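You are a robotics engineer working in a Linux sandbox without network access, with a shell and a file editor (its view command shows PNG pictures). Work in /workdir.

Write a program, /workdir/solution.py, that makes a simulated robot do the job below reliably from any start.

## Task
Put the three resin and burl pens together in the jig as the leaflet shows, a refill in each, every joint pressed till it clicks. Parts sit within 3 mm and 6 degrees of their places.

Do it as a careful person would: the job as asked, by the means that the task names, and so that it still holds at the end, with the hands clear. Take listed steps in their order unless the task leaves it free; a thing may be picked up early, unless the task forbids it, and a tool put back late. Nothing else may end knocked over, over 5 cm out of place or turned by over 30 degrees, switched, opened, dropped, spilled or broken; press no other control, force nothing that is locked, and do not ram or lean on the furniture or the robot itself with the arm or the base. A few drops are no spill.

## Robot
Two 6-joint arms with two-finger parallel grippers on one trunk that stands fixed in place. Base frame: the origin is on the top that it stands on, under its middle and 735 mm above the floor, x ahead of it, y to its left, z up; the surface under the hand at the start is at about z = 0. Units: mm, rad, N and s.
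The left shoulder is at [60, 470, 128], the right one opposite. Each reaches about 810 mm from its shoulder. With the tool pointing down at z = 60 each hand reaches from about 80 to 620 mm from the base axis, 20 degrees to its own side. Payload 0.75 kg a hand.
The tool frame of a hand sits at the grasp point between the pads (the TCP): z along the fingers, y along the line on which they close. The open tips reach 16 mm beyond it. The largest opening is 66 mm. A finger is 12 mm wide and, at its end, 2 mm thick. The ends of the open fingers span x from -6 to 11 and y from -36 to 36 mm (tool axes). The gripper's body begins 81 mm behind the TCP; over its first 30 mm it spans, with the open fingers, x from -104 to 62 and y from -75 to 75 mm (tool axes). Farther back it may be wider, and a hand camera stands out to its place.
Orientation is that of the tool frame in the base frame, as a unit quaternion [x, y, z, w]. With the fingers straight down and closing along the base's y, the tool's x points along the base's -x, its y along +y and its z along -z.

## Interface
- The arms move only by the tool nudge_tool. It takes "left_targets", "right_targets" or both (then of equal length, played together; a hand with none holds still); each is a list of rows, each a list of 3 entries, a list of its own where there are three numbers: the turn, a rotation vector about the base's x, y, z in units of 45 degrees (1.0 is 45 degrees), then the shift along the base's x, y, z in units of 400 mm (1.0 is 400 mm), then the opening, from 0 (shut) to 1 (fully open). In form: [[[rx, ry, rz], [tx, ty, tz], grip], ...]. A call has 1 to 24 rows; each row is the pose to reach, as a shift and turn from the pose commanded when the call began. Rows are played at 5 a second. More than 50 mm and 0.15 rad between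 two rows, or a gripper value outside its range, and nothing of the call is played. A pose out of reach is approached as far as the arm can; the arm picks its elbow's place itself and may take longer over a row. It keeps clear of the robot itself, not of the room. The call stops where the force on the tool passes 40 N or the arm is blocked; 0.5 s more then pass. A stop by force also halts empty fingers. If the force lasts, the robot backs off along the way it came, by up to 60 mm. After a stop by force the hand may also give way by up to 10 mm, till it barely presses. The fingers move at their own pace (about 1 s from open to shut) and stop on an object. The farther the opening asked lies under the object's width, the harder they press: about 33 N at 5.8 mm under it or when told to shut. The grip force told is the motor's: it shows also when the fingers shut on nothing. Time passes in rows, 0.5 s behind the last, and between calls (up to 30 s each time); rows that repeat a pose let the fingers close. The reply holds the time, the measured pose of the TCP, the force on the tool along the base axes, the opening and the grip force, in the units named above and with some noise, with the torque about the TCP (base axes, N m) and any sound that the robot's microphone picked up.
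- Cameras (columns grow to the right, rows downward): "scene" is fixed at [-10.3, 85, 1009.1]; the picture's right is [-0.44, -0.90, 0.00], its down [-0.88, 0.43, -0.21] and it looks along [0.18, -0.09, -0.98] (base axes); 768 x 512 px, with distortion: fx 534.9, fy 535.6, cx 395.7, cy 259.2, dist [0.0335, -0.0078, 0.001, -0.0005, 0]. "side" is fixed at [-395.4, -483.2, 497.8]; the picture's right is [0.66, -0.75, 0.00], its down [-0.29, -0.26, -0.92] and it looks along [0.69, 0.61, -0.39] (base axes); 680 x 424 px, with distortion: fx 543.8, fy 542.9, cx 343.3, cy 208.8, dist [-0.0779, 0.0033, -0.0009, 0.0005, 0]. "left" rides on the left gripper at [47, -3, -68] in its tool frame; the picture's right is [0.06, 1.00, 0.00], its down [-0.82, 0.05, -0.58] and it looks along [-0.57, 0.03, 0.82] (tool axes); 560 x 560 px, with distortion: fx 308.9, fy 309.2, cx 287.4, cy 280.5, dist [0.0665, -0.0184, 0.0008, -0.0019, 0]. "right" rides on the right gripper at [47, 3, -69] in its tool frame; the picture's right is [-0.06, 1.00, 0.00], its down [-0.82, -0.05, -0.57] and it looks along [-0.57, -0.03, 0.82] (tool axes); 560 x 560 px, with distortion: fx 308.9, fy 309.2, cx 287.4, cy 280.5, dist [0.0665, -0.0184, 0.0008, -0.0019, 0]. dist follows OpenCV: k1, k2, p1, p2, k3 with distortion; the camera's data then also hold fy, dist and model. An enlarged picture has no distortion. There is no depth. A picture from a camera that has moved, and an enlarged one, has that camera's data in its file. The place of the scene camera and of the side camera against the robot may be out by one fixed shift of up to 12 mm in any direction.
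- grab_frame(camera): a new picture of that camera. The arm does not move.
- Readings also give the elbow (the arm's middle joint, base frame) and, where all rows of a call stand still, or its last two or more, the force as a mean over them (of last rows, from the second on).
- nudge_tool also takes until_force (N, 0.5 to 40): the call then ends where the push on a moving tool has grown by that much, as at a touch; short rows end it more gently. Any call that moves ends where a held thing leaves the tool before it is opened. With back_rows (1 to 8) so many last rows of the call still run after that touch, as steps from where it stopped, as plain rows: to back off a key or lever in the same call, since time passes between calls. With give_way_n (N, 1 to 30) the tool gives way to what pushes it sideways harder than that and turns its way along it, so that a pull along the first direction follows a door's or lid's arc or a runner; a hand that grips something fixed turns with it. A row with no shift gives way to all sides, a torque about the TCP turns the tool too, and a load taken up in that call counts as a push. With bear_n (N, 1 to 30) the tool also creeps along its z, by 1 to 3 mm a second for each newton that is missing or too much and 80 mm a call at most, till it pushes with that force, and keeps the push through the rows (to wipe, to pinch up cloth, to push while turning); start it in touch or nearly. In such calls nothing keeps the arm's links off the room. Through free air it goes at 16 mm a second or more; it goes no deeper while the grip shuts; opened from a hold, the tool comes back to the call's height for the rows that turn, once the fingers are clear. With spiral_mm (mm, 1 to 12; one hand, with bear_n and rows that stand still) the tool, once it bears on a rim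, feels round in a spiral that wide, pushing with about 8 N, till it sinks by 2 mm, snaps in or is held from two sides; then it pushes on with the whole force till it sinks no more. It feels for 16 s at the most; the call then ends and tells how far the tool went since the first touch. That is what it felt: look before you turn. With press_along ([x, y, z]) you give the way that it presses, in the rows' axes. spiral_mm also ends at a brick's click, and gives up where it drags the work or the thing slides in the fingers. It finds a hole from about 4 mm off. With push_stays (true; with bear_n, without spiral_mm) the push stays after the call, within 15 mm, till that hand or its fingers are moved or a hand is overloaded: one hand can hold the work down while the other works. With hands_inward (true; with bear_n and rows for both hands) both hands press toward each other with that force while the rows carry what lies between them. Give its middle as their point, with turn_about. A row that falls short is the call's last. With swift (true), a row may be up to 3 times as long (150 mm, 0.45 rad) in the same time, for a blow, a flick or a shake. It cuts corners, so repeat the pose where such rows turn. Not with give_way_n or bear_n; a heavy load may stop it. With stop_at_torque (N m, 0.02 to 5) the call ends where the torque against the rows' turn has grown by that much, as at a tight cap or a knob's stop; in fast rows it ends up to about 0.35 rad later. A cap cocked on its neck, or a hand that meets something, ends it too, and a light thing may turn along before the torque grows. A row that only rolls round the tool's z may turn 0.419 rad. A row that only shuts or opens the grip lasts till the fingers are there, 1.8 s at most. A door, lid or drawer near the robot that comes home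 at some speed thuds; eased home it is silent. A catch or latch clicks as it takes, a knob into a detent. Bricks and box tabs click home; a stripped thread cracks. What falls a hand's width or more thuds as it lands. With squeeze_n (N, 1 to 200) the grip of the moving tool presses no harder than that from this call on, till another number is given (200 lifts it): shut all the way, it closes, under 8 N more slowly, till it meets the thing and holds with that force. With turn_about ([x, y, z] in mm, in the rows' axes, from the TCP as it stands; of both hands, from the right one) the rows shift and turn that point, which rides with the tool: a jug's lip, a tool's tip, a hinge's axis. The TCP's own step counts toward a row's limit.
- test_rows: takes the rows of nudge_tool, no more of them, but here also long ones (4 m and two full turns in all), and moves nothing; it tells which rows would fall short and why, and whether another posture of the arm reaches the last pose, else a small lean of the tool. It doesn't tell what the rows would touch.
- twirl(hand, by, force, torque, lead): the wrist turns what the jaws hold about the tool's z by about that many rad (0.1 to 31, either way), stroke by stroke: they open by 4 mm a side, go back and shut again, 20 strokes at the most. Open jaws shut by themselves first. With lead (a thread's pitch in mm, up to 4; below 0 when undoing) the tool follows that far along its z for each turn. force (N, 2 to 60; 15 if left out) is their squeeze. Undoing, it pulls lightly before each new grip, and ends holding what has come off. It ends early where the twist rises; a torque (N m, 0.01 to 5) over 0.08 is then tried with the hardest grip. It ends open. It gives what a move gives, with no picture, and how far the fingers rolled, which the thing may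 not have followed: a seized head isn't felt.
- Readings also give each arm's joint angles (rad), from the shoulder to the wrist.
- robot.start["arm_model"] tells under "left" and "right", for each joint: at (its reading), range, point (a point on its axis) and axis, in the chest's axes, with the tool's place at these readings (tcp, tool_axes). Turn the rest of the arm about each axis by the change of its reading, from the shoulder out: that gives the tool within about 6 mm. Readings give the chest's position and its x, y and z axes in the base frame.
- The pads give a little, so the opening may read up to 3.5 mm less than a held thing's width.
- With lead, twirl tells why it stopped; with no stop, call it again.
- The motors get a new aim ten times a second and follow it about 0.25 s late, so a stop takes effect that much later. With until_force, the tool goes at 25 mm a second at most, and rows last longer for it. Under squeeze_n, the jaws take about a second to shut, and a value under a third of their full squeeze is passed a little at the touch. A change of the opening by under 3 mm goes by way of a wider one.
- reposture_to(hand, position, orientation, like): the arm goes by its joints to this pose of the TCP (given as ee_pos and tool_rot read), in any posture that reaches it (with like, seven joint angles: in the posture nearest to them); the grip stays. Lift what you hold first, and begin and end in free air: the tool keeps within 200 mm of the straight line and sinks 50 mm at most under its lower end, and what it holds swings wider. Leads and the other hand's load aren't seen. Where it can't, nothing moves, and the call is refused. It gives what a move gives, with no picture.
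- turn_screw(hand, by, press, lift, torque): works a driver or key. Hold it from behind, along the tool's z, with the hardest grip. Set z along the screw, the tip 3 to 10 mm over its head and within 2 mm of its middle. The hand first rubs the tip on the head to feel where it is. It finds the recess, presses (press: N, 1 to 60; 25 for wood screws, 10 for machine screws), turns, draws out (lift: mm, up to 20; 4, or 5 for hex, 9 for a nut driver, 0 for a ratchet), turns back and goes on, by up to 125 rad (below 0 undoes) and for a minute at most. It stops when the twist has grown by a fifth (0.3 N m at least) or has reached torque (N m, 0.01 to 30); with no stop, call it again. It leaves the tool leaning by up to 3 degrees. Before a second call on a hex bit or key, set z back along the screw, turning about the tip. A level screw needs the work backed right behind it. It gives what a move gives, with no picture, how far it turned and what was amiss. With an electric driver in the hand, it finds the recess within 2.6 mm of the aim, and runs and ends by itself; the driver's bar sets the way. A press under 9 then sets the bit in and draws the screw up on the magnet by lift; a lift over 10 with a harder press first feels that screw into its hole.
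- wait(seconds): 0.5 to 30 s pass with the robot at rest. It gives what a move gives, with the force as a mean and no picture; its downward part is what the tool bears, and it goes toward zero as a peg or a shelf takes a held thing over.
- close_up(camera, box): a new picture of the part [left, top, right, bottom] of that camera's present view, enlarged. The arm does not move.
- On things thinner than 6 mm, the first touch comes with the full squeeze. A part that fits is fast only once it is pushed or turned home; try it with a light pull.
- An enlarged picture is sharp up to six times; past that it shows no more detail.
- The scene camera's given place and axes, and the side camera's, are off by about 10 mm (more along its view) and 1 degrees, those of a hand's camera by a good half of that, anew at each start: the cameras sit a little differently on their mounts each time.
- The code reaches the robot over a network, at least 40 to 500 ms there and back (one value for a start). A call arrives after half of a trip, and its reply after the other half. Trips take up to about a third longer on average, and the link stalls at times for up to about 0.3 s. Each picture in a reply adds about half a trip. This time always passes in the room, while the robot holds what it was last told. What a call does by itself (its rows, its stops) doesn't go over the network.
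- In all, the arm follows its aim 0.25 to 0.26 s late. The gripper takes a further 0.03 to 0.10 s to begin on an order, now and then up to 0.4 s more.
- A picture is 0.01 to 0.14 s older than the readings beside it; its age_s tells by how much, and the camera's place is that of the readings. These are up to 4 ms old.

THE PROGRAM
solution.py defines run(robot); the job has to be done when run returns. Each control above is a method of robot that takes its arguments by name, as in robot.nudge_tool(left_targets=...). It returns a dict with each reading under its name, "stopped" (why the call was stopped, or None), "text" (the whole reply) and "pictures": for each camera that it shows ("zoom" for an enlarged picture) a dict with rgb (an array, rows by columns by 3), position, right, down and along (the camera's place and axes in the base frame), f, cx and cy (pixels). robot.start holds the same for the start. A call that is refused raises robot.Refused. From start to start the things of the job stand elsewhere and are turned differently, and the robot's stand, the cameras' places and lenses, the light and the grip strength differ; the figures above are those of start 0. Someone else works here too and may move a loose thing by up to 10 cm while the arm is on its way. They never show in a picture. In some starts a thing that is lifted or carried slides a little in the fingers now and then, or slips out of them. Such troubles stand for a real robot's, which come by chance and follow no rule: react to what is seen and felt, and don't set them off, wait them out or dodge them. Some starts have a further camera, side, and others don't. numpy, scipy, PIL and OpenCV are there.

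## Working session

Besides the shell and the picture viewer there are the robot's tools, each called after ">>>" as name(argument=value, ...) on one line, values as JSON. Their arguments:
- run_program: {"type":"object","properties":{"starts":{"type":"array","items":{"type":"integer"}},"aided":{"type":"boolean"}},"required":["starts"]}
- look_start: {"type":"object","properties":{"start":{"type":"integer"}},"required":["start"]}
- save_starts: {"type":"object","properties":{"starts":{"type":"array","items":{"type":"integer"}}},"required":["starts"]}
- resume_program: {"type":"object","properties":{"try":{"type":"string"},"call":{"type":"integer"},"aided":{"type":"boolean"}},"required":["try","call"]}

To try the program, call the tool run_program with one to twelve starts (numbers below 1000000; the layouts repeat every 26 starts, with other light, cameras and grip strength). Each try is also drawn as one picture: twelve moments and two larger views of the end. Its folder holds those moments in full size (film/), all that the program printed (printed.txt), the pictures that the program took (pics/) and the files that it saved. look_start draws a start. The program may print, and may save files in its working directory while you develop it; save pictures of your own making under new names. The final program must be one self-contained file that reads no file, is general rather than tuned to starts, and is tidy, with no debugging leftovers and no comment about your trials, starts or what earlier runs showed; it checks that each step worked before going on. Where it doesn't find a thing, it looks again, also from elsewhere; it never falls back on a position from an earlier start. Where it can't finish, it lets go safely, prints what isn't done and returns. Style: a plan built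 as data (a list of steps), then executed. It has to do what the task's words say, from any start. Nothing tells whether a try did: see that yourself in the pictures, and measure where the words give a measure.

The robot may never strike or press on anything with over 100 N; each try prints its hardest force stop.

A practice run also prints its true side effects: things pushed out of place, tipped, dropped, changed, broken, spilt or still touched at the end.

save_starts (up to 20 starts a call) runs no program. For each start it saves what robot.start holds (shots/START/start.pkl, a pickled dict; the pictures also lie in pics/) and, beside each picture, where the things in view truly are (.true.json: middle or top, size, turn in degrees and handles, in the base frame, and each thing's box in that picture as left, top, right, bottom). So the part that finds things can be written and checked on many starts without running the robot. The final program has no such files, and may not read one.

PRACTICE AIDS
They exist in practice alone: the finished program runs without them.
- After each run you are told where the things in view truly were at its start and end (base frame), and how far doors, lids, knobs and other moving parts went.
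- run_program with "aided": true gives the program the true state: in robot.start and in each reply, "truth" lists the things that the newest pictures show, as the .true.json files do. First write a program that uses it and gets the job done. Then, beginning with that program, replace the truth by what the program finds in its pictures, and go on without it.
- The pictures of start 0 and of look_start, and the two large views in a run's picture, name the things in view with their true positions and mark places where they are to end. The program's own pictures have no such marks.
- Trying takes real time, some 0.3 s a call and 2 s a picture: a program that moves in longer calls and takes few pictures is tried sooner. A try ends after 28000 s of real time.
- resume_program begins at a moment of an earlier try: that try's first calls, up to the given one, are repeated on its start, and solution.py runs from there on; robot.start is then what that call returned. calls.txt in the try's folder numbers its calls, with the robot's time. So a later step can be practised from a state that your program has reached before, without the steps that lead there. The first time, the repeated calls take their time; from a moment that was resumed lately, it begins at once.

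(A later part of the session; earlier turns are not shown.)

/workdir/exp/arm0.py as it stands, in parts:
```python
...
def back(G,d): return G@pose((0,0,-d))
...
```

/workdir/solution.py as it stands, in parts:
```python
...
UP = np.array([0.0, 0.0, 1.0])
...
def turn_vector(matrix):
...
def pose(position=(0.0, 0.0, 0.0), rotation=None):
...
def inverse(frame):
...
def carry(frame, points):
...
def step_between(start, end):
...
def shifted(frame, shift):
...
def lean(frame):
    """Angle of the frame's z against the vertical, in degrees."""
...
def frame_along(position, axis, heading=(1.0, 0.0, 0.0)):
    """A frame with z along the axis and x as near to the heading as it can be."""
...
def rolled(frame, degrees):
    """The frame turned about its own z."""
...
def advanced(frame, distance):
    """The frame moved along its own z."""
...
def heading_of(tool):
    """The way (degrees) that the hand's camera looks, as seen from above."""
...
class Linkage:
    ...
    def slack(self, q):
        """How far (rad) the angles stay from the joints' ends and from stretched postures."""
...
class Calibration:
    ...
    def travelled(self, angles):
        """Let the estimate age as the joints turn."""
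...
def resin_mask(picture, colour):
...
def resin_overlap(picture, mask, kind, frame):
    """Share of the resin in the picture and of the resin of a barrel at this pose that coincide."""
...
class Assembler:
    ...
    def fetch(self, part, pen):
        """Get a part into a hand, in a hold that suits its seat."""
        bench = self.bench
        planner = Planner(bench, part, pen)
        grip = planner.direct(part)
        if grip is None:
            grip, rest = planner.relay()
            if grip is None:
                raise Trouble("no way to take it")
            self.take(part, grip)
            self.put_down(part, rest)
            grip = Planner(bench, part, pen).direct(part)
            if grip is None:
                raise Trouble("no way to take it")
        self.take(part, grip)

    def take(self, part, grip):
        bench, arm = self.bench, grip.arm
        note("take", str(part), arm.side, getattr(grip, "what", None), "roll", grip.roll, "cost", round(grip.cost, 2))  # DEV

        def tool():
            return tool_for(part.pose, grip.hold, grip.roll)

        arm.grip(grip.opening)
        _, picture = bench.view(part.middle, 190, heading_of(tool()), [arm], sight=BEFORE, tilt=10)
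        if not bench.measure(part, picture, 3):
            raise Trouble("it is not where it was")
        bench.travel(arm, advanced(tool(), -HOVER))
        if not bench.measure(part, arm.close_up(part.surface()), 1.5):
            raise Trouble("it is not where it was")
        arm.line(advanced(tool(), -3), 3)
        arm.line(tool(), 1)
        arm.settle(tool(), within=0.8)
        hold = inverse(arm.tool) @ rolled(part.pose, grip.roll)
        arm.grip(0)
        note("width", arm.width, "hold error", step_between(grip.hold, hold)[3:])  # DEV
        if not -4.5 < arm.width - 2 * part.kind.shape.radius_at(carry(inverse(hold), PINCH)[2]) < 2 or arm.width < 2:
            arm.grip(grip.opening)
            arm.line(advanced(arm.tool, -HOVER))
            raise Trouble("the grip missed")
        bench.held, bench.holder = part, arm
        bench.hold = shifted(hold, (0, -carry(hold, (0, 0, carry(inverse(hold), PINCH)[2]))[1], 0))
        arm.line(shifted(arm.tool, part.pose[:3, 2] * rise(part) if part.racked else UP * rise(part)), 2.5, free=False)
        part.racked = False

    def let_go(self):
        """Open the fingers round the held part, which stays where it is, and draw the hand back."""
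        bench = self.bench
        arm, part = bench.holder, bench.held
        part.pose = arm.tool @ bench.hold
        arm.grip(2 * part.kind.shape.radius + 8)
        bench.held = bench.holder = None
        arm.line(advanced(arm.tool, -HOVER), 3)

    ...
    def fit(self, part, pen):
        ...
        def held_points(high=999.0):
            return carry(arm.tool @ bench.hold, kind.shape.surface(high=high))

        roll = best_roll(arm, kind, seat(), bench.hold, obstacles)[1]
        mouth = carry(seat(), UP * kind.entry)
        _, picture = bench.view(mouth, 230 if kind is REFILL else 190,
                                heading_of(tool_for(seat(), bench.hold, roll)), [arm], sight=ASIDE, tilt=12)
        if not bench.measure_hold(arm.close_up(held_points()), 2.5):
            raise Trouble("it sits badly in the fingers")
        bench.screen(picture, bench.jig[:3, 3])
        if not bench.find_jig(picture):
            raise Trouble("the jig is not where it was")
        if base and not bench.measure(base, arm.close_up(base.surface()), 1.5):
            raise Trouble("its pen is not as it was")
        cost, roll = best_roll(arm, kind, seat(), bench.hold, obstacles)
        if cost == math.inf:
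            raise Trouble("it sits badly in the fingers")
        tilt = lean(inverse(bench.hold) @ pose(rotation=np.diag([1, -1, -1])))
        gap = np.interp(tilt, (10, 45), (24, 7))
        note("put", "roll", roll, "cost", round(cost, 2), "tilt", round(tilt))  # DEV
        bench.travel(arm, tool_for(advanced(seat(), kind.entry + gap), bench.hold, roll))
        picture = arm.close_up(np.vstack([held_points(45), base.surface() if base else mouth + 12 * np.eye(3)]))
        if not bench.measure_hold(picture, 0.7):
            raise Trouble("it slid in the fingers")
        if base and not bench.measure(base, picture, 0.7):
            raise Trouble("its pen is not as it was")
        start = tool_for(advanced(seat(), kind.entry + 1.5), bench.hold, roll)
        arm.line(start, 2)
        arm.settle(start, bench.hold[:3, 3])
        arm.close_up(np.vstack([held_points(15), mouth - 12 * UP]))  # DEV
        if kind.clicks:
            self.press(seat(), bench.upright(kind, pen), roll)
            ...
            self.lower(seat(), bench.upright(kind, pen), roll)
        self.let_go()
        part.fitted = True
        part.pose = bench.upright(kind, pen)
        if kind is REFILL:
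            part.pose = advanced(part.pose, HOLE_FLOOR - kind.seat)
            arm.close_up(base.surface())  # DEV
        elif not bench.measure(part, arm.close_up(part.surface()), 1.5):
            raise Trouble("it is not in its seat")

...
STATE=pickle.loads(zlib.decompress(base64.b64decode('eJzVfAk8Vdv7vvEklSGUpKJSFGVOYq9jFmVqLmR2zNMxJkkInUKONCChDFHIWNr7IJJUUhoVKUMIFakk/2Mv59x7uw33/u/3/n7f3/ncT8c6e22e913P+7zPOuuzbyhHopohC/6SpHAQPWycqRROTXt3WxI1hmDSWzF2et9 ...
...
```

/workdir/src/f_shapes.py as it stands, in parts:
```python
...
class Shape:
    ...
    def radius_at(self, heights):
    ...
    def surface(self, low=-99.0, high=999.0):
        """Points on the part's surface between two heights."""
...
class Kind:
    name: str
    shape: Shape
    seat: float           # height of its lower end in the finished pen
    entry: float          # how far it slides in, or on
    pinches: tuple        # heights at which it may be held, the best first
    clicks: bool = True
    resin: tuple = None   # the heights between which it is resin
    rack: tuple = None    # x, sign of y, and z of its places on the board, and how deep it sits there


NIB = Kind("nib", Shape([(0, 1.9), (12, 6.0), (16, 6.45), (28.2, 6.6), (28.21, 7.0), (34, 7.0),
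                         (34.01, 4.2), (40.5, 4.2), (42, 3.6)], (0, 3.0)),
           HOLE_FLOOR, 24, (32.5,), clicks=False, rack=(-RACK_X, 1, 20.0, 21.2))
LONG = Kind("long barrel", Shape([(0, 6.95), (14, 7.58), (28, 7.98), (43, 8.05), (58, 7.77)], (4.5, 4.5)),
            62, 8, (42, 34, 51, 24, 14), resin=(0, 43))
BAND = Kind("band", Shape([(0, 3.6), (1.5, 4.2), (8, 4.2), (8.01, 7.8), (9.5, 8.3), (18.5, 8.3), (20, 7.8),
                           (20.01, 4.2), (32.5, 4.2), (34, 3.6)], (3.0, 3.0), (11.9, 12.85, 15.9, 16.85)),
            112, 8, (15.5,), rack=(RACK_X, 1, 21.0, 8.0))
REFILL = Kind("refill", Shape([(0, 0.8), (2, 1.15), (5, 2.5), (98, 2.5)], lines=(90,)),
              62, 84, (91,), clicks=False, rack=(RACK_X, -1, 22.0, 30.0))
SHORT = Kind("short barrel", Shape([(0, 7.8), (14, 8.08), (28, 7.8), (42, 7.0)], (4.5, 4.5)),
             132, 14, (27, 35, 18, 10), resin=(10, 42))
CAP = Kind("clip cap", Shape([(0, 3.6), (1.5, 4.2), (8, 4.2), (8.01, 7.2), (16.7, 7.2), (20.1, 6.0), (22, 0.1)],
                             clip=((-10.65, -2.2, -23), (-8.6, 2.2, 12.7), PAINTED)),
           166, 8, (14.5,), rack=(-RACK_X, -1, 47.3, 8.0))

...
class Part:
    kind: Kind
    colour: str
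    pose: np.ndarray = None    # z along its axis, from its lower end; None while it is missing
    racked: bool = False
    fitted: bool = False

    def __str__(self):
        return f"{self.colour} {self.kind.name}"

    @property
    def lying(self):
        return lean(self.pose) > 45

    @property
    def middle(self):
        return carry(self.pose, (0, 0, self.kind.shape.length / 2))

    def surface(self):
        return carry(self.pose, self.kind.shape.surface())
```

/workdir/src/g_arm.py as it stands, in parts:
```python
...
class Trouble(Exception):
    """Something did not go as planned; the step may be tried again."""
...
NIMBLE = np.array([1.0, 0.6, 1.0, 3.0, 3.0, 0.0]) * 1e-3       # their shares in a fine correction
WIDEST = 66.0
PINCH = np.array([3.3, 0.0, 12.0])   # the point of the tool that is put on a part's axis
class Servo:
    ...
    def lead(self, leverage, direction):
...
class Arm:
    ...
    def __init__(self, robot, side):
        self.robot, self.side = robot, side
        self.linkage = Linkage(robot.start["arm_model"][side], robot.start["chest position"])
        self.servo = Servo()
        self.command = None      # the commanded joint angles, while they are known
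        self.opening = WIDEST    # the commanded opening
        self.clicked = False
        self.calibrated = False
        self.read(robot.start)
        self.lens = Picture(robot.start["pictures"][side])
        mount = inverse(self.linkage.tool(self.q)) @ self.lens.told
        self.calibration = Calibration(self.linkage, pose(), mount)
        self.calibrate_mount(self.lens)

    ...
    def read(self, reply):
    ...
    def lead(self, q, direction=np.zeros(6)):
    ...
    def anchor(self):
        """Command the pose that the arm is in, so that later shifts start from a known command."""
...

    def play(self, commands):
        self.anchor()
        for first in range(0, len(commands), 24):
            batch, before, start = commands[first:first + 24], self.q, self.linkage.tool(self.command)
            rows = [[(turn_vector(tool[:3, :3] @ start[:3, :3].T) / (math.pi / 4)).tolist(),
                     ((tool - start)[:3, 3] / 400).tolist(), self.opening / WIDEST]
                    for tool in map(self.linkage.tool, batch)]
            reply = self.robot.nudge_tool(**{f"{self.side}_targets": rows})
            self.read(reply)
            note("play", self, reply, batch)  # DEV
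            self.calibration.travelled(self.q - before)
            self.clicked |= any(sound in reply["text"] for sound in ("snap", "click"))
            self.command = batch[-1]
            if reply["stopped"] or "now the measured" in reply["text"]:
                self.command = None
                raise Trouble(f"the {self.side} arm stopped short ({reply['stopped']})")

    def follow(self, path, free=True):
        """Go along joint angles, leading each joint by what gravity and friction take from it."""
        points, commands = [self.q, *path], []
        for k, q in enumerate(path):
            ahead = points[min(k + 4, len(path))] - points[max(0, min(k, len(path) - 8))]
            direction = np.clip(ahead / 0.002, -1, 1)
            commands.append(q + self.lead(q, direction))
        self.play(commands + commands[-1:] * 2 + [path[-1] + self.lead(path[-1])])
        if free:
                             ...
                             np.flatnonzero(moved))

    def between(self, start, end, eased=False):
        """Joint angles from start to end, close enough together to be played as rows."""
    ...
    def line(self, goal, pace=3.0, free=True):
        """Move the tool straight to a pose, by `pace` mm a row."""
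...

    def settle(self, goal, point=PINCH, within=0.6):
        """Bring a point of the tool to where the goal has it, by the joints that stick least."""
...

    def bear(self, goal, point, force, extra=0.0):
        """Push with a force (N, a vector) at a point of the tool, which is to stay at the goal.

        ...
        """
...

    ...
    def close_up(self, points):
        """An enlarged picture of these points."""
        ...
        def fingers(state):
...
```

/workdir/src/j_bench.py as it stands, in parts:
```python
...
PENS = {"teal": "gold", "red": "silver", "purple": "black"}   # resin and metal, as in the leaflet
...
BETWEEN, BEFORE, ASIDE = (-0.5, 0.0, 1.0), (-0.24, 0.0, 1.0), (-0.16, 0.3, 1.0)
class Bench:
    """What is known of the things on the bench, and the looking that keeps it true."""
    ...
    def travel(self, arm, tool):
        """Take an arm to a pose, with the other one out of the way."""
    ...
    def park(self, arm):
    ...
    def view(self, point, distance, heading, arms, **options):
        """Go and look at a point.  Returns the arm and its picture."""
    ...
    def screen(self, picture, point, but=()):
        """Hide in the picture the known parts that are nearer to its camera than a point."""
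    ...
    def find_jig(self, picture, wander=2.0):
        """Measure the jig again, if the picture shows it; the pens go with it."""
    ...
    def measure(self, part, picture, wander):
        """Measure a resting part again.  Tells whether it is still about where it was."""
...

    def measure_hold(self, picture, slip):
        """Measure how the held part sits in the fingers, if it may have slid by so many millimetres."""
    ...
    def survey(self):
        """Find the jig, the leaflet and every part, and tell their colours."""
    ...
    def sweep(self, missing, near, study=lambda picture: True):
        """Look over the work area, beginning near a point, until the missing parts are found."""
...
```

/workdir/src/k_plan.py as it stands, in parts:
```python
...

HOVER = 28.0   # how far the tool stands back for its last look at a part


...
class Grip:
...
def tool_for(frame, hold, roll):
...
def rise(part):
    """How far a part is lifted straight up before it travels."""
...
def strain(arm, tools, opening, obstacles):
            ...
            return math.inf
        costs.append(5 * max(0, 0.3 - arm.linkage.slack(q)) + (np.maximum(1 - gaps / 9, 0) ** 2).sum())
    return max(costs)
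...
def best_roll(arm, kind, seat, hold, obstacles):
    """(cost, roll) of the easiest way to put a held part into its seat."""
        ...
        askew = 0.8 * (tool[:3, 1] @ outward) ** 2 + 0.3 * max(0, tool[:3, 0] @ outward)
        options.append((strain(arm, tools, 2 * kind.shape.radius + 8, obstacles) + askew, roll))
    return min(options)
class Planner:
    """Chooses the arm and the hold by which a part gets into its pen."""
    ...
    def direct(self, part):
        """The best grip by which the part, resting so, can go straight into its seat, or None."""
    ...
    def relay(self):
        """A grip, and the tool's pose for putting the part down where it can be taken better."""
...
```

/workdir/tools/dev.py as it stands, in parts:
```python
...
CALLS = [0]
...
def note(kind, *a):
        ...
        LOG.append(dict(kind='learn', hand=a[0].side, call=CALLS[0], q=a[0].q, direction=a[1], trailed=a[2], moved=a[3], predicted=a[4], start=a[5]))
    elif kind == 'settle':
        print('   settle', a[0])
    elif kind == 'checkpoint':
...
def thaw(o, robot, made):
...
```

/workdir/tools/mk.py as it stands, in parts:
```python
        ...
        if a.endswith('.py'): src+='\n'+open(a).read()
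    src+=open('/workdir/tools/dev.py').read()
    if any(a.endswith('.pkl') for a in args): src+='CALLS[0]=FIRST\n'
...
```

```bash
cd /workdir && python3 - <<'EOF'
import re
p='src/g_arm.py'; s=open(p).read()
a=s.index('    def play(self, commands):'); b=s.index('    def follow(')
s=s[:a]+'''    def play(self, commands):
        for first in range(0, len(commands), 24):
            self.anchor()
            batch, before, start = commands[first:first + 24], self.q, self.linkage.tool(self.command)
            rows = [[(turn_vector(tool[:3, :3] @ start[:3, :3].T) / (math.pi / 4)).tolist(),
                     ((tool - start)[:3, 3] / 400).tolist(), self.opening / WIDEST]
                    for tool in map(self.linkage.tool, batch)]
            reply = self.robot.nudge_tool(**{f"{self.side}_targets": rows})
            self.read(reply)
            note("play", self, reply, batch)  # DEV
            self.calibration.travelled(self.q - before)
            self.clicked |= any(sound in reply["text"] for sound in ("snap", "click"))
            self.popped |= "heard: pop" in reply["text"]
            changed = any(words in reply["text"] for words in ("now the measured", "out of reach"))
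            self.command = None if changed or reply["stopped"] else batch[-1]
            if reply["stopped"]:
                raise Trouble(f"the {self.side} arm was stopped ({reply['stopped']})")

'''+s[b:]
s=s.replace("        self.clicked = False\n        self.calibrated","        self.clicked = self.popped = False\n        self.calibrated")
a=s.index('    def settle('); b=s.index('    def bear(')
s=s[:a]+'''    def inch(self, step, eagerness=1.0):
        """Turn some joints by a small step, while the others stand still."""
        self.anchor()
        direction = np.sign(step) * (np.abs(step) > 0.0005)
        rest = np.where(direction != 0, self.q + self.lead(self.q), self.command)
        friction = (self.lead(self.q, direction) - self.lead(self.q)) * eagerness
        step = step * np.abs(direction)
        shares = np.linspace(0, 1, 3 + int(np.abs(step).max() / 0.003))
        self.play([rest + 0.6 * friction] + [rest + friction + share * step for share in (*shares[1:], 1, 1)]
                  + [rest + step])

    def lift_step(self, height):
        """The step of the shoulder alone that lifts the tool so far."""
        return np.eye(6)[1] * height / self.slopes(self.q, PINCH)[2, 1]

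    def settle(self, goal, point=PINCH, aside=0.7, upward=1.3):
        """Bring a point of the tool to where the goal has it.  Tells whether it got near enough."""
        eagerness, weights = np.ones(6), np.array([1, 1, 0.3])
        for tries in range(15):
            miss, before = carry(goal, point) - carry(self.tool, point), self.q
            note("settle", miss)  # DEV
            easing = 1 + max(0, tries - 8) / 10
            near = np.linalg.norm(miss[:2]) < aside * easing
            if near and abs(miss[2]) < upward * easing:
                return True
            if np.linalg.norm(miss[:2]) > 4:
                self.line(goal, 1.0)
                continue
            if near or abs(miss[2]) > upward + 1:
                step = self.lift_step(0.8 * miss[2])
            else:
                slopes = weights[:, None] * self.slopes(self.q, point) * NIMBLE
                step = NIMBLE * (slopes.T @ np.linalg.solve(slopes @ slopes.T + 0.04 * np.eye(3), miss * weights))
            self.inch(step, eagerness)
            done, asked = (self.q - before) * np.sign(step), np.abs(step)
            eagerness += (asked > 0.0005) * (0.2 * (done < 0.3 * asked) - 0.2 * (done > asked + 0.002))
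        return False

'''+s[b:]
s=s.replace('''        self.anchor()
        self.play(self.between(self.command, (self.command + command) / 2)
                  + self.between((self.command + command) / 2, command))''','''        self.anchor()
        halfway = (self.command + command) / 2
        self.play(self.between(self.command, halfway) + self.between(halfway, command))''')
open(p,'w').write(s)

p='src/f_shapes.py'; s=open(p).read()
s=s.replace('''    entry: float          # how far it slides in, or on
    pinches: tuple        # heights at which it may be held, the best first
    clicks: bool = True
''','''    entry: float          # how far above its seat it meets the pen
    tight: float          # how far above its seat the pressing begins; 0 if it is just set in
    pinches: tuple        # heights at which it may be held, the best first
''')
s=s.replace('HOLE_FLOOR, 24, (32.5,), clicks=False, rack','HOLE_FLOOR, 24, 0, (32.5,), rack')
s=s.replace('62, 8, (42, 34','62, 8, 8, (42, 34').replace('112, 8, (15.5,)','112, 8, 8, (15.5,)')
s=s.replace('62, 84, (91,), clicks=False, rack','62, 84, 0, (91,), rack').replace('132, 14, (27,','132, 28, 14, (27,').replace('166, 8, (14.5,)','166, 8, 8, (14.5,)')
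open(p,'w').write(s)
EOF
cat > src/l_work.py <<'EOF'
# ------------------------------------------------------------------------------------ the work

PRESSES = (3, 6, 9, 12, 14, 16, 18, 20, 23, 26, 29)   # N


class Handler:
    """Takes parts up and puts them down."""

    def __init__(self, bench):
        self.bench = bench

    def fetch(self, part, pen):
        """Get a part into a hand, in a hold that suits its seat."""
        planner = Planner(self.bench, part, pen)
        grip = planner.direct(part)
        if grip is None:
            grip, rest = planner.relay()
            if grip is None:
                raise Trouble("no way to take it")
            self.take(part, grip)
            self.put_down(part, rest)
            grip = Planner(self.bench, part, pen).direct(part)
            if grip is None:
                raise Trouble("no way to take it")
        self.take(part, grip)

    def take(self, part, grip):
        bench, arm = self.bench, grip.arm
        note("take", str(part), arm.side, getattr(grip, "what", None), "roll", grip.roll, "cost", round(grip.cost, 2))  # DEV

        def tool():
            return tool_for(part.pose, grip.hold, grip.roll)

        arm.grip(grip.opening)
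        _, picture = bench.view(part.middle, 190, heading_of(tool()), [arm], sight=BEFORE, tilt=10)
        bench.confirm(part, picture, 3)
        bench.travel(arm, advanced(tool(), -HOVER))
        bench.confirm(part, arm.close_up(part.surface()), 1.5)
        self.grasp(part, grip)
        arm.line(shifted(arm.tool, part.pose[:3, 2] * rise(part) if part.racked else UP * rise(part)), 2.5, free=False)
        part.racked = False

    def grasp(self, part, grip):
        """From just before a part, reach round it and shut the fingers."""
        bench, arm = self.bench, grip.arm
        tool = tool_for(part.pose, grip.hold, grip.roll)
        arm.line(advanced(tool, -3), 3)
        arm.line(tool, 1)
        arm.settle(tool, aside=0.9)
        hold = inverse(arm.tool) @ rolled(part.pose, grip.roll)
        pinch = carry(inverse(hold), PINCH)[2]
        arm.grip(0)
        note("width", arm.width, "hold error", step_between(grip.hold, hold)[3:])  # DEV
        if not -4.5 < arm.width - 2 * part.kind.shape.radius_at(pinch) < 2 or arm.width < 2:
            arm.grip(grip.opening)
            arm.line(advanced(arm.tool, -HOVER))
            raise Trouble("the grip missed")
        bench.held, bench.holder = part, arm
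        bench.hold = shifted(hold, (0, -carry(hold, UP * pinch)[1], 0))

    def let_go(self):
        """Open the fingers round the held part, which stays where it is, and draw the hand back."""
        bench = self.bench
        arm, part = bench.holder, bench.held
        part.pose = arm.tool @ bench.hold
        arm.grip(2 * part.kind.shape.radius + RELEASE)
        bench.held = bench.holder = None
        arm.line(advanced(arm.tool, -HOVER), 3)
        arm.command = None

    def put_down(self, part, rest):
        bench, arm = self.bench, self.bench.holder
        bench.view(rest.frame[:3, 3], 190, heading_of(tool_for(rest.frame, bench.hold, rest.roll)), [arm], sight=ASIDE)
        bench.measure_hold(arm.close_up(carry(arm.tool @ bench.hold, part.kind.shape.surface())), 3)
        tool = tool_for(rest.frame, bench.hold, rest.roll)
        bench.travel(arm, shifted(tool, UP * 20))
        arm.line(shifted(tool, UP * 3), 2)
        arm.inch(arm.lift_step(tool[2, 3] - 1.5 - arm.tool[2, 3]))
        self.let_go()
        part.pose = rest.frame


class Fitter(Handler):
    """Puts the part that a hand holds into its seat."""

    def __init__(self, bench, pen):
        super().__init__(bench)
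        self.pen, self.arm, self.part, self.kind = pen, bench.holder, bench.held, bench.held.kind
        self.base = next((part for part in bench.pen(pen)[::-1] if part.kind is not REFILL), None)
        self.roll = 0

    @property
    def upright(self):
        return self.bench.upright(self.kind, self.pen)

    @property
    def seat(self):
        """Where the part belongs in its pen, as that leans now."""
        frame = advanced(self.base.pose, self.kind.seat - self.base.kind.seat) if self.base else self.upright
        return frame_along(frame[:3, 3], frame[:3, 2], self.bench.jig[:3, 0])

    @property
    def end(self):
        """The part's lower end, in the tool's frame."""
        return self.bench.hold[:3, 3]

    def tool(self, seat, height):
        return tool_for(advanced(seat, height), self.bench.hold, self.roll)

    def offset(self, seat):
        """Where the part's lower end is, as seen from a seat."""
        return carry(inverse(seat), carry(self.arm.tool, self.end))

    def points(self, high=999.0):
        return carry(self.arm.tool @ self.bench.hold, self.kind.shape.surface(high=high))

    def fit(self):
        self.approach()
        for _ in range(4):
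            self.aim()
            if self.enter() and (not self.kind.tight or self.press()):
                break
            self.arm.inch(self.arm.lift_step(self.kind.entry + 8 - self.offset(self.seat)[2]))
        else:
            raise Trouble("it does not go in")
        self.part.fitted = True
        if self.kind is REFILL:
            self.let_go()
            self.part.pose = self.seat
            self.arm.close_up(np.vstack([self.base.surface(), self.part.middle + 49 * UP]))  # DEV
        else:
            self.straighten()

    def choose_roll(self):
        obstacles = self.bench.obstacles(but=self.bench.pen(self.pen))
        cost, self.roll = best_roll(self.arm, self.kind, self.seat, self.bench.hold, obstacles)
        note("put", "roll", self.roll, "cost", round(cost, 2))  # DEV
        return cost < math.inf

    def approach(self):
        """Look at the jig, the pen and the held part, and go over the seat."""
        bench, arm = self.bench, self.arm
        self.choose_roll()
        _, picture = bench.view(carry(self.seat, UP * self.kind.entry), 230 if self.kind is REFILL else 190,
                                heading_of(self.tool(self.seat, 0)), [arm], sight=ASIDE, tilt=12)
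        if not bench.measure_hold(arm.close_up(self.points()), 2.5):
            raise Trouble("it sits badly in the fingers")
        bench.screen(picture, bench.jig[:3, 3])
        if not bench.find_jig(picture):
            raise Trouble("the jig is not where it was")
        if self.base and not bench.measure(self.base, arm.close_up(self.base.surface()), 1.5):
            raise Trouble("its pen is not as it was")
        if not self.choose_roll():
            raise Trouble("it sits badly in the fingers")
        tilt = 180 - lean(bench.hold)
        bench.travel(arm, self.tool(self.seat, self.kind.entry + np.interp(tilt, (10, 45), (24, 12))))

    def look(self, wander):
        """Measure the held part and the pen under it in one picture."""
        bench = self.bench
        mouth = self.base.surface() if self.base else carry(self.seat, UP * self.kind.entry) + 12 * np.eye(3)
        picture = self.arm.close_up(np.vstack([self.points(45), mouth]))
        if not bench.measure_hold(picture, wander):
            raise Trouble("it slid in the fingers")
        if self.base:
            bench.measure(self.base, picture, wander)

    def aim(self):
        """Bring the part's lower end just over the mouth of the pen."""
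        self.look(1.0)
        self.arm.line(self.tool(self.seat, self.kind.entry + 6), 2)
        self.look(0.5)
        self.arm.settle(self.tool(self.seat, self.kind.entry + 3), self.end, upward=1.8)
        self.arm.close_up(np.vstack([self.points(15), carry(self.seat, UP * (self.kind.entry - 12))]))  # DEV

    def enter(self):
        """Lower the part as far as it goes without force.  Tells whether it went in."""
        arm, kind = self.arm, self.kind
        loose = kind.entry > kind.tight
        for _ in range(2):
            arm.inch(arm.lift_step(kind.entry - (8 if loose else 2) - self.offset(self.seat)[2]))
            note("dip", self.offset(self.seat))  # DEV
            if self.offset(self.seat)[2] < kind.entry - (5 if loose else -0.5):
                break
        else:
            return not loose
        if loose:
            goal = self.tool(self.seat, kind.tight + 3) if kind.tight else self.tool(self.upright, 8 if kind is REFILL else 2)
            arm.line(goal, 2, free=False)
            if kind is not REFILL:
                arm.settle(goal, self.end, 1.0, 1.8)
                arm.inch(arm.lift_step(kind.tight - 1 - self.offset(self.seat)[2]))
            note("lowered", self.offset(self.seat))  # DEV
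        return True

    def press(self):
        """Push the part along the pen with more and more force.  Tells whether it clicked."""
        arm, extra = self.arm, np.zeros(6)

        def bear(seat, force):
            miss = arm.bear(self.tool(seat, self.offset(seat)[2]), self.end, -force * seat[:3, 2], extra)
            note("bear", force, self.offset(seat), "pinch", carry(inverse(seat), carry(arm.tool, PINCH))[:2], miss * 1e3, arm.width)  # DEV
            extra[:] = extra + 0.3 * miss if force > 5 else 0

        for force in PRESSES:
            if arm.clicked or (force > 20 and self.offset(self.seat)[2] > self.kind.tight - 4):
                break
            bear(self.seat, force)
        if arm.clicked:
            for force in (18, 18, 6):
                bear(self.upright, force)
        extra[:] = 0
        bear(self.upright if arm.clicked else self.seat, 0)
        return arm.clicked

    def straighten(self):
        """Let go with the pen upright; take it again as long as it leans."""
        bench, arm, part = self.bench, self.arm, self.part
        top = UP * self.kind.shape.length
        grip = Grip(0, arm, bench.hold, self.roll, 2 * self.kind.shape.radius + RELEASE)
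        for attempt in range(4):
            if attempt:
                self.grasp(part, grip)
            arm.settle(self.tool(self.upright, self.offset(self.upright)[2]), aside=0.7, upward=2.5)
            self.let_go()
            part.pose = self.upright
            if not bench.measure(part, arm.close_up(part.surface()), 1.5):
                raise Trouble("it is not in its seat")
            off = carry(inverse(self.upright), carry(part.pose, top)) - top
            note("stands", off)  # DEV
            if np.linalg.norm(off[:2]) < (1.4 if self.kind is CAP else 2.5):
                break


EOF
python3 - <<'EOF'
p='/workdir/src/l_work.py'; s=open(p).read()
s=s.replace('''        self.approach()
        for _ in range(4):''','''        self.approach()
        self.arm.clicked = False
        for _ in range(4):''')
open(p,'w').write(s)
p='/workdir/src/k_plan.py'; s=open(p).read()
s=s.replace("HOVER = 28.0   # how far the tool stands back for its last look at a part","HOVER = 28.0     # how far the tool stands back for its last look at a part\nRELEASE = 12.0   # how much wider than a part the fingers open to let it go")
s=s.replace("2 * kind.shape.radius + 8, obstacles","2 * kind.shape.radius + RELEASE, obstacles")
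s=s.replace("costs.append(5 * max(0, 0.3 - arm.linkage.slack(q)) + (np","costs.append(5 * max(0, 0.3 - arm.linkage.slack(q)) + 4 * max(0, 0.85 - q[2])\n                     + (np")
open(p,'w').write(s)
p='/workdir/src/j_bench.py'; s=open(p).read()
s=s.replace('''    def measure_hold(''','''    def confirm(self, part, picture, wander):
        """Measure a part that is to be taken; it counts as missing if it is not there."""
        if not self.measure(part, picture, wander) or (part.kind.resin and resin_overlap(
                picture, resin_mask(picture, part.colour), part.kind, part.pose) < 0.3):
            part.last, part.pose = part.middle, None
            raise Trouble("it is not where it was")

    def measure_hold(''')
open(p,'w').write(s)
p='/workdir/src/f_shapes.py'; s=open(p).read()
s=s.replace("    racked: bool = False\n","    last: tuple = (0, 0, 0)    # where it was before it went missing\n    racked: bool = False\n")
open(p,'w').write(s)
EOF
cat > src/m_run.py <<'EOF'
# ------------------------------------------------------------------------------------ the plan

PLAN = [(kind, pen) for kind in (NIB, LONG, BAND, REFILL, SHORT, CAP) for pen in PENS]


def work(bench):
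    for kind, pen in PLAN:
        part = bench.part(kind, pen)
        for _ in range(4):
            if part.fitted:
                break
            note("checkpoint", bench, str(part))  # DEV
            try:
                if bench.held is None:
                    if part.pose is None:
                        bench.sweep([part], part.last)
                    Handler(bench).fetch(part, pen)
                    note("checkpoint", bench, str(part) + " held")  # DEV
                Fitter(bench, pen).fit()
            except Trouble as trouble:
                print("TROUBLE", part, trouble)
                if part.pose is not None or not kind.resin:
                    note("checkpoint", bench, "trouble")  # DEV
                    return
    for arm in bench.arms:
        bench.park(arm)


def run(robot):
    if "STATE" in globals():  # DEV
        return work(thaw(STATE, robot, {}))  # DEV
    bench = Bench(robot)
    bench.survey()
    work(bench)

EOF
python3 - <<'EOF'
p='/workdir/tools/dev.py'; s=open(p).read()
s=s.replace('''    elif kind == 'settle':
        print('   settle', a[0])''','''    elif kind == 'settle':
        print('   settle', CALLS[0], a[0])''')
open(p,'w').write(s)
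EOF
python3 tools/mk.py && python3 -c "import ast;ast.parse(open('solution.py').read())"
```

```text
(no output)
```

>>> run_program(starts=[0])

```text
start 0: the program ran to its end; ended at 889 s after 455 calls; force stops 0; side effects: pn band purple is still touched; picture: runs/027_start0/film.png
truly, at the start (base frame, mm): gold nib middle [217.0, 185.0, 41.0], turned -90.0 degrees; ink refill middle [363.0, -136.0, 71.0], turned -90.0 degrees; silver nib middle [217.0, 237.0, 41.0], turned -90.0 degrees; ink refill middle [364.0, -188.0, 71.0], turned -90.0 degrees; black nib middle [217.0, 289.0, 41.0], turned -90.0 degrees; ink refill middle [364.0, -239.0, 71.0], turned -90.0 degrees; long teal barrel middle [118.0, 171.0, 29.0], turned -33.0 degrees; gold band middle [363.0, 289.0, 38.0], turned -90.0 degrees; short teal barrel middle [410.0, -177.0, 39.0], turned 100.0 degrees; gold clip cap middle [215.0, -187.0, 46.0], turned -90.0 degrees; long red barrel middle [422.0, 290.0, 47.0], turned 25.0 degrees; silver band middle [363.0, 185.0, 38.0], turned -90.0 degrees; short red barrel middle [279.0, -313.0, 21.0], turned 137.0 degrees; silver clip cap middle [215.0, -239.0, 46.0], turned -90.0 degrees; long purple barrel middle [167.0, 58.0, 29.0], turned -35.0 degrees; black band middle [363.0, 237.0, 38.0], turned -90.0 degrees
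truly, at the end (base frame, mm): gold nib middle [273.0, 80.0, 49.0], turned -88.0 degrees; ink refill middle [363.0, -136.0, 71.0], turned -90.0 degrees; silver nib middle [274.0, 18.0, 49.0], turned -97.0 degrees; ink refill middle [365.0, -188.0, 71.0], turned -90.0 degrees; black nib middle [274.0, -45.0, 49.0], turned -125.0 degrees; ink refill middle [365.0, -240.0, 71.0], turned -90.0 degrees; gold band middle [273.0, 80.0, 129.0], turned -127.0 degrees; short teal barrel middle [410.0, -177.0, 39.0], turned 100.0 degrees; gold clip cap middle [215.0, -187.0, 46.0], turned -90.0 degrees; long red barrel middle [274.0, 18.0, 91.0], turned -11.0 degrees; silver band middle [274.0, 18.0, 129.0], turned -114.0 degrees; short red barrel middle [279.0, -313.0, 21.0], turned 137.0 degrees; silver clip cap middle [215.0, -239.0, 46.0], turned -90.0 degrees; long purple barrel middle [167.0, 58.0, 29.0], turned -35.0 degrees; black band middle [272.0, -37.0, 151.0], turned -149.0 degrees; short purple barrel middle [118.0, -57.0, 21.0], turned -82.0 degrees
TROUBLE purple long barrel it is not where it was
TROUBLE purple long barrel it is not where it was
TROUBLE purple long barrel it is not where it was
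TROUBLE purple long barrel it is not where it was
TROUBLE black band it does not go in
```

```bash
cd /workdir && grep -v "^   settle" runs/027_start0/out.txt | cut -c1-170 | sed -n '25,175p'
```

```text
   spot teal short barrel 0.53 [ 143.5 -181.4   30. ] (array([ 120.9, -200.9,   38.7]), 0)
   spot purple short barrel 0.82 [-172.   -85.1   30. ] (array([-172.3,  -80.3,   20.7]), 0)
   spot purple long barrel 0.73 [-125.2   14.7   30. ] (array([-122.9,   34.5,   29.2]), 0)
   colours {('nib', 160.0): array([141., 101.,  35.], dtype=float32), ('nib', 212.0): array([141., 125., 108.], dtype=float32), ('nib', 264.0): array([38., 36., 31.], dty
== checkpoint 30 gold nib cpu 13
   take gold nib left (32.5, 0, 0) roll -60 cost 0.39
   look 34 left 351/405 [-0.   0.1 -0. ] [1.9 0.4 0.8]
   fit 34 gold nib 71/121 [-73. 160.  20.] axis [0.1 0. ] moved [ 0.  0. -0.]
   fit 36 gold nib 106/123 [-73.3 159.8  20.5] axis [0.1 0. ] moved [-0.3 -0.2  0.5]
   width 11.7 hold error [ 0.   0.5 -0.3]
== checkpoint 44 gold nib held cpu 14
   put roll -60 cost 0.23
   look 46 left 148/176 [-0.  0.  0.] [ 0.1 -0.1  0.3]
   fit 47 held gold nib 76/113 [-67.7  37.5 121.4] axis [-6.   9.1] change [0.5 0.6 0. ] [-0.8  0.4  1. ]
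   fit 47 jig 147/162 [ 0.4 -0.3  0.1] axis [-0.  0.] -0.0
   put roll -60 cost 0.37
   fit 49 held gold nib 76/114 [-17.8  62.   76.7] axis [ 0.3 -0.2] change [-0.   0.2 -0. ] [ 0.1 -0.1 -0.3]
   fit 51 held gold nib 75/114 [-19.1  60.2  58.1] axis [0.  0.1] change [ 0.  0. -0.] [ 0.   0.  -0.1]
   dip [-1.3  2.3 15.5]
   lowered [-0.4  0.5  0.4]
   fit 62 gold nib 106/118 [-19.   61.3  28.2] axis [-0.2  0.4] moved [-0.5 -0.2  0.2]
   stands [-0.5 -0.2  0.2]
== checkpoint 62 silver nib cpu 14
   take silver nib left (32.5, 0, 0) roll -60 cost 0.3
   look 66 left 377/438 [-0.  -0.1 -0. ] [-0.3  0.1 -0.1]
   fit 66 silver nib 82/121 [-73.2 212.2  20.1] axis [ 0.4 -0.6] moved [ 0.1 -0.2  0.1]
   fit 68 silver nib 98/125 [-73.1 211.6  20.4] axis [0.1 0. ] moved [-0.2 -0.1  0.3]
   width 11.7 hold error [ 0.4 -0.1  0.6]
== checkpoint 72 silver nib held cpu 15
   put roll -70 cost 0.34
   look 74 left 103/105 [ 0.  -0.   0.1] [ 0.1 -0.2  0.1]
   fit 75 held silver nib 75/111 [-70.9 -16.1 123.6] axis [-3.8 10.8] change [-0.1  0.4  0. ] [-0.8  0.   0.8]
   fit 75 jig 81/116 [ 0.3 -0.5  0.2] axis [-0.  0.] -0.0
   put roll -70 cost 0.46
   fit 77 held silver nib 67/110 [-18.4  -1.4  76.8] axis [ 0.3 -0. ] change [-0.   0.4 -0. ] [ 0.1 -0.1 -0.5]
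   fit 79 held silver nib 66/110 [-18.9  -1.4  58.9] axis [0.4 0.3] change [-0.4  0.  -0. ] [ 0.  -0.3 -0.1]
   dip [-1.   1.7 15.9]
   lowered [-0.3  0.2  0.4]
   fit 87 silver nib 91/119 [-18.6  -0.9  28. ] axis [ 0. -0.] moved [ 0.2 -0.4 -0. ]
   stands [ 0.2 -0.4 -0. ]
== checkpoint 87 black nib cpu 15
   take black nib left (32.5, 0, 0) roll -45 cost 0.35
   look 91 left 275/289 [ 0.  -0.1  0. ] [ 0.1  0.  -0.1]
   fit 91 black nib 82/121 [-73.5 264.1  20. ] axis [ 0.8 -0.5] moved [ 0.  -0.3 -0. ]
   fit 93 black nib 104/128 [-73.4 263.7  20.1] axis [-0.  -0.1] moved [-0.5 -0.1  0.2]
   width 11.3 hold error [0.6 0.1 0.3]
== checkpoint 97 black nib held cpu 16
   put roll -70 cost 0.29
   look 99 left 112/134 [0.  0.1 0. ] [ 0.7  0.1 -0.2]
   fit 100 held black nib 75/108 [-71.1 -81.5 125. ] axis [-3.8 11.2] change [-0.2  0.4  0. ] [-0.5 -0.1  0.9]
   fit 100 jig 75/109 [ 0.5 -0.2  0.2] axis [-0.  0.] -0.1
   put roll -70 cost 0.41
   fit 102 held black nib 75/108 [-18.7 -62.3  79. ] axis [0.2 0.1] change [-0.1  0.  -0. ] [ 0.  -0.1 -0.2]
   fit 104 held black nib 77/108 [-18.7 -61.   56.5] axis [ 0.2 -0.3] change [-0.   0.1  0. ] [-0. -0. -0.]
   dip [-0.6  0.6 16.4]
   lowered [-0.3 -0.1  0.4]
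   fit 115 black nib 101/118 [-18.7 -62.8  28.3] axis [-0.2  0. ] moved [-0.2 -0.6  0.3]
   stands [-0.2 -0.6  0.3]
== checkpoint 115 teal long barrel cpu 17
   take teal long barrel left (42, 0, 0) roll -75 cost 0.02
   look 119 left 324/380 [ 0.   0.1 -0. ] [-0.1 -0.3  0.4]
   fit 119 teal long barrel 83/152 [-171.3  146.    -0. ] axis [-0.4 -0.1] moved [ 0.4 -0.3 -0.2]
   fit 121 teal long barrel 137/150 [-172.1  145.9    0.8] axis [ 0.1 -0. ] moved [-0.2  0.   0.9]
   width 14.4 hold error [ 0.   0.3 -0.3]
== checkpoint 125 teal long barrel held cpu 17
   put roll -60 cost 0.0
   look 127 left 170/187 [ 0.  -0.1  0. ] [-0.4  0.  -0.4]
   fit 128 held teal long barrel 91/94 [-66.4  33.2 131.5] axis [-6.  10.7] change [-0.2 -0.1  0. ] [-0.3 -0.1  0.4]
   fit 128 jig 94/125 [ 0.4 -0.   0.1] axis [-0.  0.] -0.0
   fit 129 gold nib 99/117 [-18.4  61.5  28.4] axis [-0.   0.4] moved [0.7 0.  0.3]
   put roll -60 cost 0.0
   fit 131 held teal long barrel 66/74 [-18.2  60.5  94.8] axis [0.1 0.6] change [ 0.   0.1 -0. ] [ 0.2  0.1 -0.5]
   fit 131 gold nib 81/93 [-18.7  61.2  28.5] axis [-0.2  0.3] moved [-0.4 -0.3  0. ]
   fit 133 held teal long barrel 67/75 [-19.3  60.5  77.9] axis [-0.1  0.3] change [ 0.  0. -0.] [ 0.   0.  -0.1]
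   fit 133 gold nib 41/44 [-18.8  61.4  28.5] axis [-0.2  0.5] moved [-0.2  0.2 -0. ]
   dip [-0.7  1.4  7.6]
   bear 3 [-0.3  0.8  4.2] pinch [-0.2  0.3] [ 0.5 -9.8  3.  -1.2 -4.6 -0.5] 14.4
   bear 6 [-0.   0.2  2.9] pinch [-0.1 -0.1] [ 0.6 -4.3  2.2 -1.2 -2.2 -0.5] 14.4
   ! call 139 ['heard: snap'] None
   bear 9 [-0.7  0.9 -0.4] pinch [-0.8  0.8] [ 1.1 -1.3 -9.4 -1.3  8.3  0.1] 14.4
   bear 18 [-2.2  2.1 -0.9] pinch [-2.2  2. ] [  1.4   6.4 -13.1   1.4   4.3   0.3] 14.4
   bear 18 [-2.3  2.1 -1. ] pinch [-2.2  1.9] [ 1.5  5.6 -8.8  1.4 -1.3  0.4] 14.4
   bear 6 [-1.9  1.9 -0.8] pinch [-1.8  1.7] [ 1.   4.  -5.3  1.4 -4.1  1.8] 14.4
   bear 0 [-1.6  1.7 -0.5] pinch [-1.5  1.5] [ 0.6  3.7 -4.6  1.4 -3.6  1.4] 14.4
   fit 150 teal long barrel 144/150 [-18.7  61.7  62.6] axis [-1.1  1.1] moved [-1.2  0.8  0.6]
   stands [-1.2  0.8  0.6]
== checkpoint 150 red long barrel cpu 18
   take red long barrel left (42, 0, 0) roll -30 cost 0.01
   look 154 left 86/113 [ 0.1 -0.1 -0. ] [-0.9 -0.3 -0.3]
   fit 154 red long barrel 117/152 [131.7 264.1  17.7] axis [0.1 0.1] moved [-1.5 -1.5 -0.4]
   fit 156 red long barrel 123/150 [131.9 264.4  17.9] axis [-0.  -0.2] moved [ 0.1 -0.   0.3]
   width 14.4 hold error [-0.5 -0.8 -0.2]
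== checkpoint 160 red long barrel held cpu 19
   put roll -70 cost 0.01
   look 162 left 107/125 [-0.   0.1  0. ] [0.2 0.2 0.5]
   fit 163 held red long barrel 95/96 [-71.1 -19.8 130.6] axis [-3.5 11.2] change [-0.2 -0.  -0. ] [-0.  -0.1  0.2]
   fit 163 jig 50/89 [ 0.4 -0.8 -0.1] axis [-0.  0.] 0.1
   fit 164 silver nib 103/117 [-18.   -1.   28.4] axis [-0.1  0.2] moved [0.4 0.3 0.4]
   put roll -70 cost 0.0
   fit 166 held red long barrel 73/76 [-17.4  -1.7  94.8] axis [-0.2  0.4] change [ 0. -0. -0.] [ 0.1  0.  -0.1]
   fit 166 silver nib 75/89 [-18.3  -1.2  28.3] axis [-0.1  0.2] moved [-0.2 -0.1 -0.1]
   fit 168 held red long barrel 61/76 [-18.1  -1.   75.7] axis [-0.1  0.2] change [ 0.  0. -0.] [-0.   0.  -0.1]
   fit 168 silver nib 37/41 [-18.3  -1.2  28.3] axis [-0.1  0.3] moved [-0. -0. -0.]
   dip [-0.2  1.1  8.6]
   dip [0.4 0.2 7.3]
   bear 3 [ 0.6 -0.6  4.4] pinch [ 0.8 -1.2] [-0.7 -9.9  7.   0.5 -2.7 -4.7] 14.4
   bear 6 [ 0.2 -0.7  3.6] pinch [ 0.4 -1.2] [-0.1 -5.1  5.7  0.5 -2.3 -4.1] 14.4
   ! call 175 ['heard: snap'] None
   bear 9 [-0.5  0.8 -0.1] pinch [-0.2  0.1] [ 0.  -5.2 -3.6  0.5  2.1 -4. ] 14.4
   bear 18 [-0.7  0.9 -0.5] pinch [-0.5  0.3] [-0.2  0.5 -3.2  1.6 -0.6  0.6] 14.4
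   bear 18 [-1.   1.2 -0.6] pinch [-0.7  0.6] [-0.   0.3 -0.9  1.6 -4.7  0.8] 14.4
   bear 6 [-0.7  1.1 -0.5] pinch [-0.5  0.5] [-0.4  1.7 -2.5  1.6 -2.4  2.4] 14.4
   bear 0 [-0.2  0.9 -0.1] pinch [-0.1  0.4] [-0.2  2.4 -2.7 -0.4 -0.9  2.6] 14.4
   fit 183 red long barrel 130/150 [-18.2  -0.7  62.3] axis [-0.1  0.2] moved [0.3 0.3 0.3]
   stands [0.3 0.3 0.3]
== checkpoint 183 purple long barrel cpu 19
   take purple long barrel right (42, 0, 0) roll 75 cost 0.12
   look 190 right 261/272 [-0.   0.1 -0.1] [0.6 0.4 0.3]
   fit 190 purple long barrel 95/152 [-122.2   33.4   -0.1] axis [-0.3 -0.1] moved [ 0.5 -1.2 -0.3]
TROUBLE purple long barrel it is not where it was
== checkpoint 190 purple long barrel cpu 20
   look 194 left 273/276 [ 0.  -0.1 -0.1] [-0.  -0.2 -0.4]
   look 198 right 191/217 [-0.1 -0.1  0. ] [ 0.3  0.5 -0.4]
   spot purple long barrel 0.29 [-125.1   24.7   30. ] (array([-122.8,   33.4,   29. ]), 0)
   look 203 left 220/225 [ 0.  0. -0.] [-0.1 -0.2 -0.2]
   look 206 right 109/109 [-0. -0.  0.] [ 0.   0.1 -0. ]
   look 209 left 533/596 [-0.1  0.2 -0. ] [ 0.8 -0.   0.6]
   spot purple long barrel 0.56 [-126.2   43.7   30. ] (array([-122.4,   32.3,   28.9]), 0)
   take purple long barrel right (42, 0, 0) roll 75 cost 0.12
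   look 215 right 263/273 [ 0.   0.1 -0. ] [ 0.6 -0.9  0.4]
   fit 215 purple long barrel 102/152 [-122.1   33.8   -0.3] axis [-0.5 -0.2] moved [-0.1  1.3 -0.3]
TROUBLE purple long barrel it is not where it was
== checkpoint 215 purple long barrel cpu 23
   look 219 left 275/277 [ 0.1 -0.1 -0. ] [ 0.  -0.3 -0.6]
   look 223 right 181/206 [-0.1 -0.   0. ] [ 0.3  0.3 -0.3]
   spot purple long barrel 0.29 [-124.7   25.6   30. ] (array([-122.7,   33.5,   28.9]), 0)
   look 228 left 227/233 [ 0. -0. -0.] [-0.  -0.1 -0.3]
   look 231 right 110/110 [-0.  -0.  -0.1] [ 0.1  0.2 -0.2]
   look 234 left 530/592 [-0.   0.2 -0. ] [0.6 0.1 0.8]
   spot purple long barrel 0.56 [-126.2   43.4   30. ] (array([-122.4,   32.3,   29. ]), 0)
   take purple long barrel right (42, 0, 0) roll 75 cost 0.12
   look 240 right 262/273 [ 0.   0.1 -0. ] [ 0.4 -1.1  0.5]
   fit 240 purple long barrel 101/152 [-122.2   33.5   -0.3] axis [-0.4 -0.1] moved [-0.1  1.1 -0.2]
TROUBLE purple long barrel it is not where it was
== checkpoint 240 purple long barrel cpu 26
   look 244 left 269/272 [ 0.1 -0.1  0. ] [-0.2 -0.3 -0.4]
   look 248 right 187/214 [-0.  -0.   0.1] [ 0.2  0.3 -0.3]
   spot purple long barrel 0.29 [-125.2   24.6   30. ] (array([-122.7,   33.3,   29.1]), 0)
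   look 253 left 227/230 [ 0.  0. -0.] [ 0.1 -0.1 -0.1]
   look 256 right 112/112 [ 0. -0. -0.] [0.1 0.1 0. ]
   look 259 left 523/589 [-0.   0.1 -0. ] [ 0.5 -0.1  0.5]
```

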